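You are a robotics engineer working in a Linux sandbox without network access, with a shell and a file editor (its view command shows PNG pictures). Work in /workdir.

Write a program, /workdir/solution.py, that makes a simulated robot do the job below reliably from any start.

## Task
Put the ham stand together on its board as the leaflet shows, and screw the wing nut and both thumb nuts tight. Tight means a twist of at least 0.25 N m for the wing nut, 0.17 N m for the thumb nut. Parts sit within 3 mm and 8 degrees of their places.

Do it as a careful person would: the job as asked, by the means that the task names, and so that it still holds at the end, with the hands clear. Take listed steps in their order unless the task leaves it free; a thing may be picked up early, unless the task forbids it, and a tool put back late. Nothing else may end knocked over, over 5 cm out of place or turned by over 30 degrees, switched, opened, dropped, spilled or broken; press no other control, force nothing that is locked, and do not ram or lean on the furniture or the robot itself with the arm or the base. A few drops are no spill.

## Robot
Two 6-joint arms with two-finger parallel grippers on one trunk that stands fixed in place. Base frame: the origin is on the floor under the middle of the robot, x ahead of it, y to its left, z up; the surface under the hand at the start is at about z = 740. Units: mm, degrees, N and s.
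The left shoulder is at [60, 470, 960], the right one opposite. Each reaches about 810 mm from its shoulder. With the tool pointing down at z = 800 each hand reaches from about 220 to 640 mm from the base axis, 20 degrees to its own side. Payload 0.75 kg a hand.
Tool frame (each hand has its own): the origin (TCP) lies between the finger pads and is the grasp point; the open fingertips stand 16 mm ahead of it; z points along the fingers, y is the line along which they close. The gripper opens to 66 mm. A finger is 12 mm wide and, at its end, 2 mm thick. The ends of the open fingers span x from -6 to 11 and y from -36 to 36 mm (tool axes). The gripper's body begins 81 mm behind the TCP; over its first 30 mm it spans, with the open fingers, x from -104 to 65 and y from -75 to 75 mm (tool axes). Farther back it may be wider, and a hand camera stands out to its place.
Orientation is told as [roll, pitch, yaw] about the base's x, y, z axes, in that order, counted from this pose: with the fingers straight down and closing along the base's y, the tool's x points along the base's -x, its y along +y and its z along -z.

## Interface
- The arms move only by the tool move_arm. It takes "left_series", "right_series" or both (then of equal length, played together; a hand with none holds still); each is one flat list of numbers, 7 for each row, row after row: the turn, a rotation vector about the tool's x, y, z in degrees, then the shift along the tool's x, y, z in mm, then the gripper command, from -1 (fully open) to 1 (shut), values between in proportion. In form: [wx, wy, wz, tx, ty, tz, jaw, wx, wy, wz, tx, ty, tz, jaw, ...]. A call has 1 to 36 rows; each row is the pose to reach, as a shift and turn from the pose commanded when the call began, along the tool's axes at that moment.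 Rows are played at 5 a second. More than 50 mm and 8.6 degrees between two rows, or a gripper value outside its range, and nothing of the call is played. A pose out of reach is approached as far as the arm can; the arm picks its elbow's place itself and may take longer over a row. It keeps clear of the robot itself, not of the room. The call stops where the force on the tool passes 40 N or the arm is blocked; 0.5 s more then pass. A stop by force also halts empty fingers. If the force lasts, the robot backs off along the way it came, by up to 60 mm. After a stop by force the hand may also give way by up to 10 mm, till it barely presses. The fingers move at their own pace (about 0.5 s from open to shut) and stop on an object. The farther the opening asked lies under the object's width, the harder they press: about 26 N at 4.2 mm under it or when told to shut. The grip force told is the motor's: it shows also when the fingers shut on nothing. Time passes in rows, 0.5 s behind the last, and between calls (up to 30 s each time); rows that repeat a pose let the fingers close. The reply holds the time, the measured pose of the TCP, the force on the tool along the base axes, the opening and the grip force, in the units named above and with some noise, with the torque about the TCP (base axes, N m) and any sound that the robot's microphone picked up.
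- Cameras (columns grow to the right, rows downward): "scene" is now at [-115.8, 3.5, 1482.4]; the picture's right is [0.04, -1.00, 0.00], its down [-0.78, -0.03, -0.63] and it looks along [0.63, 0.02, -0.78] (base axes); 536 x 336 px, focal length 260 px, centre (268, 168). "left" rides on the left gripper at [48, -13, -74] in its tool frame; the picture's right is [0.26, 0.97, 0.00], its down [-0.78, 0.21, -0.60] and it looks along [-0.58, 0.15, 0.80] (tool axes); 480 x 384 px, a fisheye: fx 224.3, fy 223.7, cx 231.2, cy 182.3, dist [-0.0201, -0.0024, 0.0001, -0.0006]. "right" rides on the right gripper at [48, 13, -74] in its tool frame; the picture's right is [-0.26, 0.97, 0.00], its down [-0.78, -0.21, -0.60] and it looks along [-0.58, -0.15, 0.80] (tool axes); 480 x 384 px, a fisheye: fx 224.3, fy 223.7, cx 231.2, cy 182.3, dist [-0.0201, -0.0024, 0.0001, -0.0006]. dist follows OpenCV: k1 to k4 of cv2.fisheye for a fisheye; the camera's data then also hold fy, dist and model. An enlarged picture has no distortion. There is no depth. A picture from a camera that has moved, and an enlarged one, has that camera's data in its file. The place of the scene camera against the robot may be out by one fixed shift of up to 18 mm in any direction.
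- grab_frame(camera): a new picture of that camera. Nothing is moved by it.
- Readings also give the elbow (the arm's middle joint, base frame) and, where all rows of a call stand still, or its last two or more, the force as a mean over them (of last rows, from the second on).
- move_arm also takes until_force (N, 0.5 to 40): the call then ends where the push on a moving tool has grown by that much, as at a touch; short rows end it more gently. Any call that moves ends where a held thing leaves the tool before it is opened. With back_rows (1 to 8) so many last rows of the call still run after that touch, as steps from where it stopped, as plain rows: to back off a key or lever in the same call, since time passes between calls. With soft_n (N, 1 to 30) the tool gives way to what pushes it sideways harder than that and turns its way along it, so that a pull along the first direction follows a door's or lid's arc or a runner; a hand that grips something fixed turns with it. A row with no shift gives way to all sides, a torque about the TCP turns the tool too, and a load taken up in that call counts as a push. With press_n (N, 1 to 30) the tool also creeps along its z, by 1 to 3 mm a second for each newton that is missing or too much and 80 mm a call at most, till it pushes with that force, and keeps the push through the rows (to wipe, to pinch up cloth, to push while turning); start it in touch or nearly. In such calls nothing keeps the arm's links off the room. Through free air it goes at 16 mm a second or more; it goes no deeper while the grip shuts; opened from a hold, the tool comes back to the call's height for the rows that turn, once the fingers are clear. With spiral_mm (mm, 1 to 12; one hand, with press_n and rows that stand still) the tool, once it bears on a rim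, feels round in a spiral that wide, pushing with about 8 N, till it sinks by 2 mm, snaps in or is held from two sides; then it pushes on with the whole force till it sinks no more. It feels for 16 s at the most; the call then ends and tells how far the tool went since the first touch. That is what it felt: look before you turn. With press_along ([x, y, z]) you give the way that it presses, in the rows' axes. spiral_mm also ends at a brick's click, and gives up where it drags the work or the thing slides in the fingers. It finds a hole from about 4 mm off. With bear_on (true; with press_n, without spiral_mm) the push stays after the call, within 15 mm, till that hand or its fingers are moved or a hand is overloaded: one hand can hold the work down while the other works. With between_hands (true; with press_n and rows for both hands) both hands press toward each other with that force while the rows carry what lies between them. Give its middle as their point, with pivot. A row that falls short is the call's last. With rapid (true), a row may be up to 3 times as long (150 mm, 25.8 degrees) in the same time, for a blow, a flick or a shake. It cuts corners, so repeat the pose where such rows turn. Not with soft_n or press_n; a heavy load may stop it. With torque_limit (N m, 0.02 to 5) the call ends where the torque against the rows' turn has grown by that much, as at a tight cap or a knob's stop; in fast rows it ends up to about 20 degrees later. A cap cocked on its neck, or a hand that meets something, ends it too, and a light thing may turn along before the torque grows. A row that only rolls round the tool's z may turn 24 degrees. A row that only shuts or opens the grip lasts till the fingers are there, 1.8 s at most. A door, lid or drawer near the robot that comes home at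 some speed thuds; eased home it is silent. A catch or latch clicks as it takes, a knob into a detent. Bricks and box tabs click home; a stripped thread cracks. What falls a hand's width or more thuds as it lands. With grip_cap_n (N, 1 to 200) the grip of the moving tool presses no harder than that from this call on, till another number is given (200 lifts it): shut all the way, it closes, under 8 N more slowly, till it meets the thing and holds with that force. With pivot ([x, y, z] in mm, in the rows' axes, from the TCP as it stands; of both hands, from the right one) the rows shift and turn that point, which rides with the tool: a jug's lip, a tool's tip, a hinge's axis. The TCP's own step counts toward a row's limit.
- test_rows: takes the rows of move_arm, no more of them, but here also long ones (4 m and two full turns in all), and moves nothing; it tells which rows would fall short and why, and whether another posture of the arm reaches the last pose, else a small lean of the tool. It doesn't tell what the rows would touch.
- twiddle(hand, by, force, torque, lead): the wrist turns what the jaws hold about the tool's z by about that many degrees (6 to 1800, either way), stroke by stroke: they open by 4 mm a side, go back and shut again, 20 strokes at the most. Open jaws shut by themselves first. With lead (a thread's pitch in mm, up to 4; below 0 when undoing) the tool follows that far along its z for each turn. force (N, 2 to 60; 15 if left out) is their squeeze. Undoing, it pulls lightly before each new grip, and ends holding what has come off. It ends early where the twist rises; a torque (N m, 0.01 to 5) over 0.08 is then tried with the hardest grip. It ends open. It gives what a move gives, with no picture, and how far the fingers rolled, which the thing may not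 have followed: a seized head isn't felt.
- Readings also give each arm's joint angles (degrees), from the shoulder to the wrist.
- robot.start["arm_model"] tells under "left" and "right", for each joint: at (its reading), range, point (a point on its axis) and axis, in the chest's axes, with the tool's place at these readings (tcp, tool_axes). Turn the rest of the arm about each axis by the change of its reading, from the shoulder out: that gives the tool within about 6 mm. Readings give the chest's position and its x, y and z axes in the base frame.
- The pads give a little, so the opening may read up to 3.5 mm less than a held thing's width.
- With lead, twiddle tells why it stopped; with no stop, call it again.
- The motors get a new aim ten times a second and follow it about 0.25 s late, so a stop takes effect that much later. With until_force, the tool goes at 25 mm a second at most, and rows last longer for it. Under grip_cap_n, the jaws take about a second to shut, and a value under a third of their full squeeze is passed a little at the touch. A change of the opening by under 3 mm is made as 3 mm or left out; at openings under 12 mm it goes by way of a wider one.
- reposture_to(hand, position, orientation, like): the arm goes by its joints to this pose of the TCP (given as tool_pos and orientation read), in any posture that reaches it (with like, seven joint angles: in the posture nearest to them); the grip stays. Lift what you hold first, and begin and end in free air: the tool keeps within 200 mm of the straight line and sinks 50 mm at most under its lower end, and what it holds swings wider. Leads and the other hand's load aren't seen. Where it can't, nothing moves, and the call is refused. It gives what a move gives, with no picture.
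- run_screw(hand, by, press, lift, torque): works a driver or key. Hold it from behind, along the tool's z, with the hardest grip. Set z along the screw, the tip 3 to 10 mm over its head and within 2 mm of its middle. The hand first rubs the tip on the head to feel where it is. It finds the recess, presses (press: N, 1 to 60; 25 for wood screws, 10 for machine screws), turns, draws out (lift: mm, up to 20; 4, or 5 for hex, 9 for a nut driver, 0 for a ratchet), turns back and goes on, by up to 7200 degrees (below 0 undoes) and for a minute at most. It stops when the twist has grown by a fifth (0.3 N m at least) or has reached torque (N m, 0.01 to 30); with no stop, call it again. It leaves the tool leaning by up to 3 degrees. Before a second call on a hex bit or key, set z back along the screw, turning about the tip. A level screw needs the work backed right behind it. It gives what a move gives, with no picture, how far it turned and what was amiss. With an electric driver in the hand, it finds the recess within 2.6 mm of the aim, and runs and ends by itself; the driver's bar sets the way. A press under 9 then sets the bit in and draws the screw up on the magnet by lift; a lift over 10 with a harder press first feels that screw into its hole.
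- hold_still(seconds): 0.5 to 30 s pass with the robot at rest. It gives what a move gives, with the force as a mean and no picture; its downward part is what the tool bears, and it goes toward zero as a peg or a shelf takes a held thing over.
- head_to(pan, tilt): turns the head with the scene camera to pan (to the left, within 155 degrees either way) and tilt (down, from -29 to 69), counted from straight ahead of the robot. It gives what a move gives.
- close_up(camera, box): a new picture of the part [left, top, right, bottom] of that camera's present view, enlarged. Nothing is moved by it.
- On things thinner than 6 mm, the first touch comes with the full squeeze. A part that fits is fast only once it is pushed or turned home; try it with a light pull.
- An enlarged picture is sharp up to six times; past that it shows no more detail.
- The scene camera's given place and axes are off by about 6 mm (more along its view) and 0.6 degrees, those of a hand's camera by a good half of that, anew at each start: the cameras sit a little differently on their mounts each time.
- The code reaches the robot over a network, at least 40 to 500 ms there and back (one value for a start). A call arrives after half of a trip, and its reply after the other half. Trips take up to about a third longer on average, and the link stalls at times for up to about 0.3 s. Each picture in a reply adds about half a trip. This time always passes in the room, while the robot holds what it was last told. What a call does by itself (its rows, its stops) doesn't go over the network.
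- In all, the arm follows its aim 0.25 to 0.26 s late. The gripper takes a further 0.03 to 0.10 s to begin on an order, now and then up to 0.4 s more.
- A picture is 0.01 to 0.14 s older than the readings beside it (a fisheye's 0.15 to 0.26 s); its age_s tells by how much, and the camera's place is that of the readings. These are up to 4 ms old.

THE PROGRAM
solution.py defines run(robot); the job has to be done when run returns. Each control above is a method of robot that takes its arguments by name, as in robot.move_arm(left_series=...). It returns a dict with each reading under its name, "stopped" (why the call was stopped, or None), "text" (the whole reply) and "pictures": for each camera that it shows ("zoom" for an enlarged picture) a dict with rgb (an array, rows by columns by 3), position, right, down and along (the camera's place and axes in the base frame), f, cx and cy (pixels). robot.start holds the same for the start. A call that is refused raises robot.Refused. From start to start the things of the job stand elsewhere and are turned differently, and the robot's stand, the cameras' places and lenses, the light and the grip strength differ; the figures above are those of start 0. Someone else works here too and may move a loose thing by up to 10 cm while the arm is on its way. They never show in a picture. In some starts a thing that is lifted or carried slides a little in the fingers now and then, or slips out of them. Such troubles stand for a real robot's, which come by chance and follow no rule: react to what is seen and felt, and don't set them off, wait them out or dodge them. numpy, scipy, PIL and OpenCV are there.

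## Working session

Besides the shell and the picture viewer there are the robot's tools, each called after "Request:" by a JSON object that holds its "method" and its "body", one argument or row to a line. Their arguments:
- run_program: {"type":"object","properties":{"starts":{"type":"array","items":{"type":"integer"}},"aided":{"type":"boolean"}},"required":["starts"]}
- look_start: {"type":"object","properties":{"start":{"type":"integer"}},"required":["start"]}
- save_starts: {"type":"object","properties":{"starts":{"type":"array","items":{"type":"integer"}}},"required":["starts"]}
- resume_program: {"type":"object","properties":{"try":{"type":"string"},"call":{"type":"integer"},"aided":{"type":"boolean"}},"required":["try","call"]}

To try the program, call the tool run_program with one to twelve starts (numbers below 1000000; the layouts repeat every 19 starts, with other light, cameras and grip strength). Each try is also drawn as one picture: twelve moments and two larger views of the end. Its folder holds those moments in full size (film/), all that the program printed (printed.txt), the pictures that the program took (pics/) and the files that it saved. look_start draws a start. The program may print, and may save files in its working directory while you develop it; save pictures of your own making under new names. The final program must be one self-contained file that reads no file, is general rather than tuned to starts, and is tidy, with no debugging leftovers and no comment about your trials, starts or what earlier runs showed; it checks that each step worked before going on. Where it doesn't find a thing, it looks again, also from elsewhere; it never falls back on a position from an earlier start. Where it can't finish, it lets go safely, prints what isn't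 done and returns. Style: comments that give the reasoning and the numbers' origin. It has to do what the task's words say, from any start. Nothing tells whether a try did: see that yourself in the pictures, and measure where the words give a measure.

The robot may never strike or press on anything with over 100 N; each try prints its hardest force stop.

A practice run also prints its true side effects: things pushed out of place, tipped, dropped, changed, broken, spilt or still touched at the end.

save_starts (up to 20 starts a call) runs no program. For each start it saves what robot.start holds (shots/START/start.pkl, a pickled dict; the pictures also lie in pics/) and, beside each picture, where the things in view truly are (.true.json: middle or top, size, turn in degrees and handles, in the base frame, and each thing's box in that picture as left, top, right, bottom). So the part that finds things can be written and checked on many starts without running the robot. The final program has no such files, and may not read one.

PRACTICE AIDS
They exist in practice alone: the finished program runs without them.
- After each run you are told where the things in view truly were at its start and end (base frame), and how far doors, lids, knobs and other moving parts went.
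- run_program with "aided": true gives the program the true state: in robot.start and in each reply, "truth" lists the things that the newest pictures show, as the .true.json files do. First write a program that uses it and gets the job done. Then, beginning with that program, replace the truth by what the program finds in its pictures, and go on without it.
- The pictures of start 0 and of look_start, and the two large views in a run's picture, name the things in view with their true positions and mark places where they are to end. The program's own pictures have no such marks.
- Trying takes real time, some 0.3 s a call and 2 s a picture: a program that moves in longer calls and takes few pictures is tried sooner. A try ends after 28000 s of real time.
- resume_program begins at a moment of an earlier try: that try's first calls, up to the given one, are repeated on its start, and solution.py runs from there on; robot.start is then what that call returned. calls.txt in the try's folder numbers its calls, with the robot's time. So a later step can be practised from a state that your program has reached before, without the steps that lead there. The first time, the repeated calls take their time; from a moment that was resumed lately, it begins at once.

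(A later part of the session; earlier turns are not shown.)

```bash
cd /workdir; wc -l dev/*.py | tail -40
```

```text
     7 dev/mv.py
     9 dev/off.py
    14 dev/s_drag.py
    25 dev/s_fric.py
     4 dev/script.py
    69 dev/shapes_d.py
    12 dev/surv.py
    32 dev/t1.py
    35 dev/t10.py
    60 dev/t11.py
    10 dev/t12.py
    57 dev/t13.py
    18 dev/t14.py
    14 dev/t15.py
    17 dev/t16.py
     9 dev/t17.py
    16 dev/t18.py
    10 dev/t19.py
    21 dev/t2.py
    11 dev/t20.py
    36 dev/t21.py
    36 dev/t22.py
    11 dev/t23.py
    16 dev/t24.py
    22 dev/t25.py
    17 dev/t26.py
     7 dev/t3.py
    15 dev/t4.py
    20 dev/t5.py
    25 dev/t6.py
    44 dev/t7.py
    20 dev/t8.py
    13 dev/t9.py
     5 dev/vs.py
    29 dev/x0.py
     7 dev/x1.py
    18 dev/x2.py
    24 dev/x3.py
   143 dev/z_dev.py
  3458 total
```

```bash
cd /workdir/dev; cat f_plan.py
```

```text
# ---------------------------------------------------------------------------
# Keeping clear: points on the arm against the solids of everything else
# ---------------------------------------------------------------------------
def points_on_box(xs, ys, zs, step):
    axes = [np.linspace(min(a), max(a), int(abs(a[1] - a[0]) / step) + 2) for a in (xs, ys, zs)]
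    points = np.array(list(itertools.product(*axes)))
    return points[((points == points.min(0)) | (points == points.max(0))).any(1)]


@functools.lru_cache(maxsize=64)
def points_on_shape(shape, step):
    """Points along every line between two corners of each solid."""
    points = []
    for corners in shape.corners:
        for a, b in itertools.combinations(corners, 2):
            points += list(np.linspace(a, b, int(norm(a - b) / step) + 2))
    points = np.array(points)
    return points[np.unique((points / (0.7 * step)).round(), axis=0, return_index=True)[1]]


BODY_POINTS = np.vstack([points_on_box(*box, 18) for box in GRIPPER_BOXES])


def gripper_spheres(opening):
    """Centres in the tool's axes and radii. The body keeps 6 mm more room than the fingers."""
    fingers = np.vstack([finger_corners(opening, side, (0, 4, 9, 15, 22, 30, 40, 50, 62, 75)) for side in (-1, 1)])
    fingers[:, 0] = np.clip(fingers[:, 0], -18, 18)
    fingers[:, 1] = np.clip(fingers[:, 1], -opening / 2 - 28, opening / 2 + 28)
    fingers = np.vstack([fingers, fingers * (0, 1, 1) + (PAD_X, 0, 0)])
    return np.vstack([fingers, BODY_POINTS]), np.r_[np.zeros(len(fingers)), np.full(len(BODY_POINTS), 6.0)]


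def robot_body(shoulder):
    """The table, the arm's own foot, and the robot's deck with the room that test_rows keeps about it."""
    s = Shape()
    s.box((-500, 1500), (-1500, 1500), (0, TABLE_Z))
    s.box((-500, 172), (-700, 700), (0, 846))
    s.post(*shoulder[:2], (835, 900), 100, slack=0)
    s.post(*shoulder[:2], (900, 1020), 65, slack=0)
    return Body(np.eye(4), s)


class Room:
    """What one arm, with this opening and this load, has to keep clear of."""

    def __init__(self, hand, bodies, opening, load=None):
        self.hand = hand
        self.points, self.radii = gripper_spheres(opening)
        if load is not None:
            self.points, self.radii = np.vstack([self.points, load]), np.r_[self.radii, np.zeros(len(load))]
        self.solids = []
        for body in [robot_body(hand.shoulder)] + list(bodies):
            for planes, corners in zip(body.shape.solids, body.shape.corners):
                corners = carry(body.T, corners)
                self.solids.append((planes @ inv(body.T), corners.min(0), corners.max(0)))
        self.low, self.high = (np.array([s[k] for s in self.solids]) for k in (1, 2))

    def gaps(self, q, within=30.0):
        """The room left toward each solid that is near, at these true joint angles."""
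        frames = chain(self.hand.shoulder, q)
        forearm = carry(frames[2], np.outer(np.arange(50, 301, 25), (1, 0, 0)))
        points = np.vstack([carry(frames[-1], self.points), forearm])
        radii = np.r_[self.radii, np.full(len(forearm), 40.0)]
        near = (self.low < points.max(0) + 40 + within).all(1) & (self.high > points.min(0) - 40 - within).all(1)
        gaps = [within]
        for k in np.flatnonzero(near):
            planes, low, high = self.solids[k]
            outside = norm(np.maximum(0, np.maximum(low - points, points - high))) - radii
            some = outside < within
            if some.any():
                by_planes = (points[some] @ planes[:, :3].T + planes[:, 3]).max(1) - radii[some]
                gaps.append(np.where(outside[some] + radii[some] > 0, np.maximum(by_planes, outside[some]), by_planes).min())
        return np.array(gaps)

    def crowding(self, T, rise):
        """The cost of coming down to a tool pose from rise mm above it; infinite on a touch."""
        cost = 0.0
        for lift in np.linspace(0, rise, int(rise / 35) + 2):
            gaps = self.gaps(joint_angles(self.hand.shoulder, shifted(T, UP * lift)), within=15.0)
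            if gaps.min() < 0.7:
                return np.inf
            cost = max(cost, (6 / (gaps + 1) - 6 / 16).sum())
        return cost

    def route(self, start, goal, margin, scatter=0):
        """Joint angles from start to goal by way of raised and drawn-in poses, and of so many
        poses scattered about those; or None."""
        shoulder, nodes = self.hand.shoulder, [start, goal]
        for q in (start, goal):
            T = chain(shoulder, q)[-1]
            inward = (shoulder - T[:3, 3]) * (1, 1, 0)
            for share, z in itertools.product((0, 0.07, 0.2, 0.45), (T[2, 3] + 30, T[2, 3] + 80, 980, 1060, 1140)):
                if z > T[2, 3] - 40:
                    nodes.append(joint_angles(shoulder, shifted(T, inward * share + UP * (z - T[2, 3]))))
            nodes += [joint_angles(shoulder, T @ pose(UP * -back)) for back in (40, 80)]
        random = np.random.default_rng(scatter)
        nodes += [np.clip(q + random.normal(0, 2.5 * JOINT_PACE), LOWEST + DEG, HIGHEST - DEG)
                  for q in random.choice(nodes, scatter)]
        nodes = nodes[:2] + [q for q in nodes[2:] if joint_margin(q) > 0 and self.gaps(q).min() > margin]
        at_ends = [self.gaps(q).min() for q in (start, goal)]
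        cost = norm((np.array(nodes)[:, None] - nodes) * (3, 3, 2, 1, 1, 0.5)) + 0.15
        cost[1], cost[:, 0] = np.inf, np.inf
        clear = set()

        def is_clear(a, b):
            path = joint_line(nodes[a], nodes[b], 1.6)
            for k in sorted(range(len(path)), key=lambda k: k % 4):
                # Next to a tight end the way need be no wider than it is there.
                needed = min(margin, *(room - 1 + abs(path[k] - q).max() / DEG for room, q in zip(at_ends, (start, goal))))
                if self.gaps(path[k], margin + 1).min() < needed:
                    return False
            return True

        while True:
            total, before = dijkstra(np.where(np.isinf(cost), 0, cost), indices=0, return_predecessors=True)
            if np.isinf(total[1]):
                return None
            way = [1]
            while way[0]:
                way.insert(0, before[way[0]])
            for edge in zip(way, way[1:]):
                if edge not in clear and not is_clear(*edge):
                    cost[edge] = np.inf
                    break
                clear.add(edge)
            else:
                return [nodes[k] for k in way]


# ---------------------------------------------------------------------------
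# Grips. The jaws always close level; the tool may lean about that line.
# ---------------------------------------------------------------------------
HOVER = 12.0            # a part is aimed from so far above what it is to meet
LOOK_HEIGHT = 30.0      # the hand looks at a thing from so far above the end of its way


class Grip:
    def __init__(self, point, closing, width, lean, beyond, top, cost=0.0, pad_x=PAD_X, skew=0):
        """The pads meet the part at point, with the fingertips so far beyond it. There the
        part reaches up to top. A tool that comes askew by some degrees squares the part up."""
        R = rot(UP * (closing - 90) * DEG) @ DOWN @ rot((0, lean * DEG, 0))
        self.contact = np.array([pad_x, 0, FINGERTIP - beyond])
        self.pose = pose(np.array(point) - R @ self.contact, R)
        self.skew = pose(self.contact, rot((skew * DEG, 0, 0))) @ pose(-self.contact)
        self.width, self.lean = width, lean
        self.opening = min(FULL_OPENING, max(width + 14, 30))
        self.rise = top + 8 - carry(self.pose, UP * FINGERTIP)[2]   # lifts the fingers clear of the part
        # A positive lean puts the hand's camera on top, where it sees what lies below.
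        self.cost = cost + abs(lean) / (25 if lean > 0 else 12)

    def onto(self, T):
        """The tool's pose as it takes a part that lies at T."""
        return T @ self.pose @ self.skew

    def dearer(self, by, opening=None):
        twin = copy.copy(self)
        twin.cost, twin.opening = self.cost + by, opening or self.opening
        return twin


def grips(points, closings, width, leans, beyond, top, **more):
    found = [Grip(p, c, width, lean, beyond, top, **more) for p in points for c in closings for lean in leans]
    return found + [g.dearer(1.0, width + 8) for g in found if width + 8 < g.opening]     # for tight places


def askew(point, width, beyond, top):
    """Grips across a long part that keep the gripper's body off whatever stands beside it."""
    return [g for skew in (-11, 11) for g in grips([point], ACROSS, width, [0], beyond, top, cost=3.0, skew=skew)]


NUT_X = 2.5     # a nut is held near the tool's axis, but well off the pads' edge
ALONG, ACROSS, ALL_ROUND = (0, 180), (90, 270), range(0, 360, 15)
SLIGHT, STEEP = (0, 12, -12, 24, -24, 36), (0, 15, 30, 45, 55, 65, 75, -20, -40)
GRIPS = {
    CRADLE: grips([(0, 21, 16), (0, -21, 16)], ALONG, 44, SLIGHT, 8, 34)
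    + grips([(31, 0, 7), (-31, 0, 7)], ACROSS, 24, SLIGHT, 4, 20, cost=1.0),
    DISH: grips([(0, 0, 19)], ALL_ROUND, 58, SLIGHT, 9, 20),
    UPRIGHT: grips([(0, 0, 122)], ACROSS, 40, STEEP, 14, 152) + grips([(0, 0, 122)], ALONG, 50, STEEP, 14, 152, cost=0.5),
    ARM: grips([(0, 0, 11)], ACROSS, 40, SLIGHT, 8, 20) + askew((0, 0, 14), 40, 7, 26),
    WING_NUT: grips([(0, 0, 7)], ACROSS, 17, SLIGHT, 4.5, 20, pad_x=NUT_X)
    + grips([(0, 0, 10)], ACROSS, 17, SLIGHT, 3, 20, cost=3.0, pad_x=NUT_X)
    + grips([(0, 0, 13)], ALONG, 41, SLIGHT, 7, 20, cost=1.0)
    + grips([(16.5, 0, 13), (-16.5, 0, 13)], ACROSS, 3.2, SLIGHT + (-36,), 5, 20, cost=3.0),
    # Low on its post the yoke stays in the fingers even if it slides.
    YOKE: [g for z in (48, 64) for g in grips([(0, 36, z), (0, -36, z)], (70, 90, 110, 250, 270, 290), 11, STEEP, 10, 104, cost=z / 8 - 6)]
    + grips([(0, 0, 23)], ALONG, 15, [0], 3, 30),
    BAR: grips([(0, 0, 7)], ACROSS, 20, SLIGHT, 4.5, 12)
    + grips([(-18, 0, 7), (18, 0, 7)], ACROSS, 20, SLIGHT, 4.5, 12, cost=1.5)
    + grips([(0, 0, 10)], ACROSS, 20, [0], 2.5, 12, cost=4.0)       # above a tray's rim
    + askew((0, 0, 9), 20, 4, 16),
    THUMB_NUT: grips([(0, 0, 7)], ALL_ROUND, 24, SLIGHT, 4.5, 12, pad_x=NUT_X)
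    + grips([(0, 0, 10)], ALL_ROUND, 24, [0], 2.5, 12, cost=4.0, pad_x=NUT_X),
}
# The board is drawn along by the foot of its rod and by a pin.
ROD_GRIPS = [g for z in (70, 90) for g in grips([(ROD_X, 0, z)], ALL_ROUND, 8, (55, -45, -55), 17, z + 8, cost=z / 20 - 3.5)]
PIN_GRIPS = grips([(PINS_X - 35, 0, 39), (PINS_X + 35, 0, 39)], ALL_ROUND, 8, (0, 15, 30), 5.5, 46)


def turned_variants(kind, T):
    """All poses in which the part looks as it does at T."""
    period = kind.period or 30 * DEG
    return [T @ flat(yaw=k * period) for k in range(round(2 * np.pi / period))]


def strain(hand, T, rise):
    """The cost of the postures at a tool pose and rise mm above it; infinite out of reach."""
    margin = min(joint_margin(joint_angles(hand.shoulder, shifted(T, UP * lift))) for lift in (0, rise))
    if margin < 0:
        return np.inf
    return 2 * max(0.0, 1 - margin / (20 * DEG)) + 3 * sum(max(gap(T, other)) < 11 for other in hand.shunned)


class Transfer:
    """A hand and a grip that take a thing from one pose to another."""

    def __init__(self, cost, hand, grip, source, target):
        self.cost, self.hand, self.grip, self.source, self.target = cost, hand, grip, source, target
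        self.to_seat, self.troubles = False, 0

    def turn(self, yaw):
        """Go along with a turn of the thing's own axes."""
        self.grip = copy.copy(self.grip)
        self.grip.pose = flat(yaw=-yaw) @ self.grip.pose
        self.source = self.source @ flat(yaw=yaw)

    def reverse(self):
        """The thing is to go back where it came from."""
        self.target, self.to_seat = self.source, False


def plan_transfer(hands, shape, choices, source, targets, lift, bodies):
    """The cheapest Transfer to one of the targets, coming down from lift mm above; or None."""
    options = []
    for hand in hands:
        if max(norm(T[:3, 3] - hand.shoulder) for T in (source, targets[0])) > 950:
            continue
        for grip in choices:
            first = grip.cost + strain(hand, grip.onto(source), grip.rise + LOOK_HEIGHT)
            if first < np.inf:
                options += [Transfer(first + strain(hand, T @ grip.pose, max(lift, grip.rise)), hand, grip, source, T)
                            for T in targets]
    best, rooms, at_source = None, {}, {}

    def crowding(option, T, tool):
        key = option.hand, option.grip.opening, id(T)
        if key not in rooms:
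            rooms[key] = Room(option.hand, bodies + [Body(T, shape)], option.grip.opening)
        return rooms[key].crowding(tool, option.grip.rise + LOOK_HEIGHT)

    for option in sorted(options, key=lambda o: o.cost):
        limit = best.cost if best else np.inf
        if option.cost + 1.0 >= limit:      # the ground under the fingertips alone costs that much
            break
        key = option.hand, option.grip
        if key not in at_source:
            at_source[key] = crowding(option, source, option.grip.onto(source))
        option.cost += at_source[key]
        if option.cost < limit:
            option.cost += crowding(option, option.target, option.target @ option.grip.pose)
            best = option if option.cost < limit else best
    return best


def vantage(room, point, distance, bearing=0.0):
    """A tool pose from which the hand's camera sees a point from above and from about
    this distance; bearing turns the line of sight from the arm's own direction."""
    hand, options = room.hand, []
    ahead = np.arctan2(*(point - hand.shoulder)[1::-1])
    for turn, lean, stretch in itertools.product((0, -25, 25), (0, 15, 30, 45), (1, 1.3, 1.7, 2.2)):
        R = rot(UP * (ahead + (bearing + turn) * DEG)) @ DOWN @ rot((0, -lean * DEG, 0))
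        # The point shows above the fingers in the picture, where they hide nothing.
        T = pose(point - R @ (hand.mount[:3, 3] + stretch * distance * np.array([-0.2, 0, 0.98])), R)
        options.append((strain(hand, T, 0) + abs(turn) / 25 + lean / 30 + 3 * (stretch - 1), T))
    for cost, T in sorted(options, key=lambda o: o[0]):
        if cost < np.inf and room.gaps(joint_angles(hand.shoulder, T), 46).min() > 45:
            return T
    return None
```

```bash
cd /workdir/dev; cat g_layout.py
```

```text
# ---------------------------------------------------------------------------
# Who takes what where. The thumb nuts are turned with an upright tool 260 mm over
# the table, which a hand can do only within about 510 mm of its shoulder. So the
# board is first drawn near one hand, and parts that it couldn't reach later are
# passed over to its side.
# ---------------------------------------------------------------------------
AWKWARD = 7.0       # a Transfer that costs more has little room or reach to spare
# M8 and M6: the pitch; how high over its seat a nut stands when the thread takes; the task's
# torque and half as much again; an opening that passes the nut; and where on the pads the nut
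# is held: a round one rolls off their edge unless it is near their middle.
Thread = collections.namedtuple("Thread", "pitch length torque opening pad_x")
THREADS = {WING_NUT: Thread(1.25, 7.5, 0.38, 52, 0.0), THUMB_NUT: Thread(1.0, 5.2, 0.26, 44, 3.0)}


class Seat:
    """A part's place on the finished stand, in the board's axes. It goes onto base, whose pins or
    rim it meets entry mm above that place. There it has some play, in mm and in degrees of turn."""

    def __init__(self, base, x, y, z, yaw, entry, play):
        self.base, self.T, self.entry = base, flat(x, y, BOARD_TOP + z, yaw * DEG), entry
        self.play = spread(play[0], 0.15, 0.2, play[1])
        # A part that is down can look up to 3 mm too high; one that leans on a rim is up by half the entry.
        self.leeway = min(4.0, entry / 3)


class Layout:
    def __init__(self, table, hands):
        self.table, self.hands = table, hands
        t = table
        self.seats = {      # in the leaflet's order
            t.cradle: Seat(t.board, PINS_X, 0, 0, 0, 15.7, (0.6, 1.0)),
            t.dish: Seat(t.board, RING_X, 0, 0, 0, 6.5, (1.0, 0.0)),
            t.upright: Seat(t.board, ROD_X, 0, 0, 0, 178, (0.7, 1.5)),
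            t.arm: Seat(t.board, ROD_X + 15, 0, 140, 0, 38, (0.7, 1.5)),
            t.wing_nut: Seat(t.board, ROD_X, 0, 160, 0, 18, (0.15, 3.0)),
            t.yoke: Seat(t.arm, SOCKET_X, 0, 142, 0, 18, (0.5, 2.5)),
            t.bar: Seat(t.yoke, SOCKET_X, 0, 222, 90, 24, (0.6, 1.0)),
            t.nuts[0]: Seat(t.yoke, SOCKET_X, 36, 234, 0, 12, (0.15, 0.0)),
            t.nuts[1]: Seat(t.yoke, SOCKET_X, -36, 234, 0, 12, (0.15, 0.0)),
        }
        self.movable = [t.bar, t.wing_nut, *t.nuts]
        self.way = []       # the poses that the board is still to go through

    def seat_pose(self, thing, planned=False):
        """The place of a part: by the plan, or taken from what it goes onto as that really stands."""
        base = self.table.board if planned else self.seats[thing].base
        on_base = inv(self.seats[base].T) if base in self.seats else np.eye(4)
        return base.T @ on_base @ self.seats[thing].T

    def offset(self, thing):
        return inv(self.seat_pose(thing)) @ thing.T

    def height(self, thing):
        """How far a part is over its place."""
        return self.offset(thing)[2, 3]

    def settle(self, thing, height=0.0):
        """Take a part to be on its seat, turned as it was last seen, give or take its play."""
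        seat, turn = self.seats[thing], yaw_of(self.offset(thing))
        thing.put(inv(seat.base.T) @ self.seat_pose(thing) @ flat(z=height, yaw=turn), seat.play, seat.base)

    def bodies(self, *without):
        return [t for t in self.table.known if t not in without] + self.table.clutter

    def nearest_hand(self, T):
        return min(self.hands, key=lambda h: norm(h.shoulder - T[:3, 3]))

    def plan_step(self, thing, source):
        """The Transfer of a part to its seat, in the room as it will be at its turn."""
        order = list(self.seats)
        earlier = order[:order.index(thing)]
        bodies = self.bodies(thing, *earlier) + [Body(self.seat_pose(t, planned=True), t.shape) for t in earlier]
        # A nut is started on its thread by the wrist, so it is held by its hub, straight from above.
        choices = [g for g in GRIPS[thing.kind] if thing.kind not in THREADS or (g.lean == 0 and 10 < g.width < 30)]
        targets = turned_variants(thing.kind, self.seat_pose(thing, planned=True))
        return plan_transfer(self.hands, thing.shape, choices, source, targets, self.seats[thing].entry + HOVER, bodies)

    def is_swept(self, thing, T):
        """Whether the board, on its way, would come too close to a thing at T."""
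        points = carry(T, points_on_shape(thing.shape, 15))
        poses = self.board_sweep(self.way)
        gaps = [self.table.board.shape.distance(carry(inv(B), points)).min() for B in poses]
        return min(gaps) < min(gaps[0] - 2, 20)

    def is_free(self, thing, T):
        """Whether a thing at T leaves room for the fingers and for the board's way."""
        points = carry(T, points_on_shape(thing.shape, 15))
        return not self.is_swept(thing, T) and all(
            b.shape.distance(carry(inv(b.T), points)).min() > 25 for b in self.bodies(thing, *self.table.trays))

    def is_on_board(self, thing):
        return self.table.ground(thing.T[None, :3, 3])[0] == TABLE_Z + BOARD_TOP

    def spots(self, thing, hands):
        """Free poses for a thing that these hands reach, the handiest first, no two close together."""
        places = self.table.free_places(min(thing.kind.radius, 40) + 8)
        reach = np.array([norm((places - hand.shoulder)[:, :2]) for hand in hands])
        cost = (np.maximum(0, abs(reach - 390) - 70) ** 2).sum(0) / 100 + 0.03 * norm(places - thing.T[:3, 3])
        tried, ahead = [], yaw_of(self.table.board.T)
        for k in np.argsort(cost):
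            if len(tried) < 10 and reach[:, k].max() < 680 and all(norm(places[k] - other) > 35 for other in tried):
                for yaw in (ahead + np.pi / 2, ahead) if thing.kind.period else (0,):
                    T = flat(*places[k], yaw)
                    if self.table.is_level(carry(T, np.vstack(thing.shape.corners))) and self.is_free(thing, T):
                        tried.append(places[k])
                        yield T

    def plan_to(self, hands, thing, source, target):
        return plan_transfer(hands, thing.shape, GRIPS[thing.kind], source, turned_variants(thing.kind, target),
                             HOVER, self.bodies(thing))

    def plan_move(self, thing, spots):
        """A cheap Transfer of a thing to one of the first spots that a hand can take it to."""
        plans = (self.plan_to(self.hands, thing, thing.T, T) for T in spots)
        return min(itertools.islice(filter(None, plans), 3), key=lambda p: p.cost, default=None)

    def plan_hop(self, thing):
        """The next Transfer on a part's way to a place from which it can go to its seat."""
        def is_handy(T):
            step = self.plan_step(thing, T)
            return step is not None and step.cost < AWKWARD

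        taker = self.nearest_hand(self.seat_pose(thing, planned=True))
        if self.plan_to([taker], thing, thing.T, thing.T):
            return self.plan_move(thing, filter(is_handy, self.spots(thing, [taker])))
        # The other hand has to pass it over, mostly by the gap between the dish and the cradle.
        gap_spots = [self.table.board.T @ flat(GAP_X, y, BOARD_TOP, 90 * DEG)
                     for y in (-48, -22, 0, 22, 48) if abs(y) + thing.kind.radius < 72]
        pairs = [(self.plan_to(self.hands, thing, thing.T, T), self.plan_to([taker], thing, T, T))
                 for T in gap_spots + list(self.spots(thing, self.hands))]
        return min(filter(all, pairs), key=lambda p: p[0].cost + p[1].cost, default=[None])[0]

    def board_sweep(self, way):
        poses = [self.table.board.T]
        for goal in way:
            poses += [between(poses[-1], goal, share) for share in (0.2, 0.4, 0.6, 0.8, 1.0)]
        return poses

    def board_cost(self, x, y, yaw):
        """How awkward the rest of the job is with the board at these poses (arrays)."""
        def at(bx, by):
            return np.stack([x + bx * np.cos(yaw) - by * np.sin(yaw), y + bx * np.sin(yaw) + by * np.cos(yaw)], -1)

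        def beyond(value, limit, scale):
            return (np.maximum(0, value - limit) / scale) ** 2

        t = self.table
        studs = np.min([np.maximum(*(norm(at(SOCKET_X, k) - h.shoulder[:2]) for k in (-36, 36))) for h in self.hands], 0)
        yoke = norm(at(SOCKET_X, 0) - self.nearest_hand(t.yoke.T).shoulder[:2])
        rod = norm(at(ROD_X, 0) - self.nearest_hand(t.upright.T).shoulder[:2])
        front = np.min([at(a, b)[..., 0] for a in (-220, 220) for b in (-75, 75)], 0)
        return (beyond(studs, 480, 12) + beyond(yoke, 640, 35) + beyond(rod, 680, 35)
                + beyond(-front, -t.edge - 8, 12) + beyond(-front, -205, 12))

    def plan_board(self, fixed=None):
        """Choose where the board goes, and a way there past all but the small parts that can be moved."""
        board = self.table.board
        self.movable = [t for t in self.movable if t is not fixed]
        now = np.array([*board.T[:2, 3], yaw_of(board.T)])
        steps = np.mgrid[-300:41:8, -160:161:8, -40:41:4].reshape(3, -1).T * (1, 1, DEG)
        cost = self.board_cost(*(now + steps).T) + norm(steps * (1, 1, 300)) / 150
        self.way = []
        if self.board_cost(*now) < 2:
            return
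        points = np.vstack([carry(b.T, points_on_shape(b.shape, 12)) for b in self.bodies(board, *self.movable)])
        points = points[points[:, 2] < TABLE_Z + 30]

        def room(T):
            return (abs(carry(inv(T), points)[:, :2]) - (220, 75)).max(1).min()

        needed = min(8.0, room(board.T) - 1)
        for step in steps[np.argsort(cost)]:
            goal = flat(*now[:2] + step[:2], TABLE_Z, now[2] + step[2])
            if room(goal) > 10:
                for turned in (None, 1, 0):     # straight there, or first toward the robot
                    way = [goal] if turned is None else [flat(goal[0, 3], now[1], TABLE_Z, now[2] + turned * step[2]), goal]
                    if all(room(T) > needed for T in self.board_sweep(way)):
                        self.way = way
                        return

    def plan_drag(self):
        """The two hands' Transfers for the next leg of the board's way, or None.
        A pin creeps along the pads under a steady pull, so the jaws close along its way."""
        board, goal = self.table.board, self.way[0]
        rod_hand, pair = self.nearest_hand(board.T @ flat(ROD_X)), []
        for hand in self.hands:
            x, choices = (ROD_X, ROD_GRIPS) if hand is rod_hand else (PINS_X, PIN_GRIPS)
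            way = carry(inv(board.T) @ goal, (x, 0, 0)) - (x, 0, 0)
            choices = [g.dearer(12 * (1 - abs(g.pose[:3, 1] @ way) / norm(way))) for g in choices]
            pair.append(plan_transfer([hand], board.shape, choices, board.T, [goal], 0, self.bodies(board)))
        return pair if all(pair) else None
```

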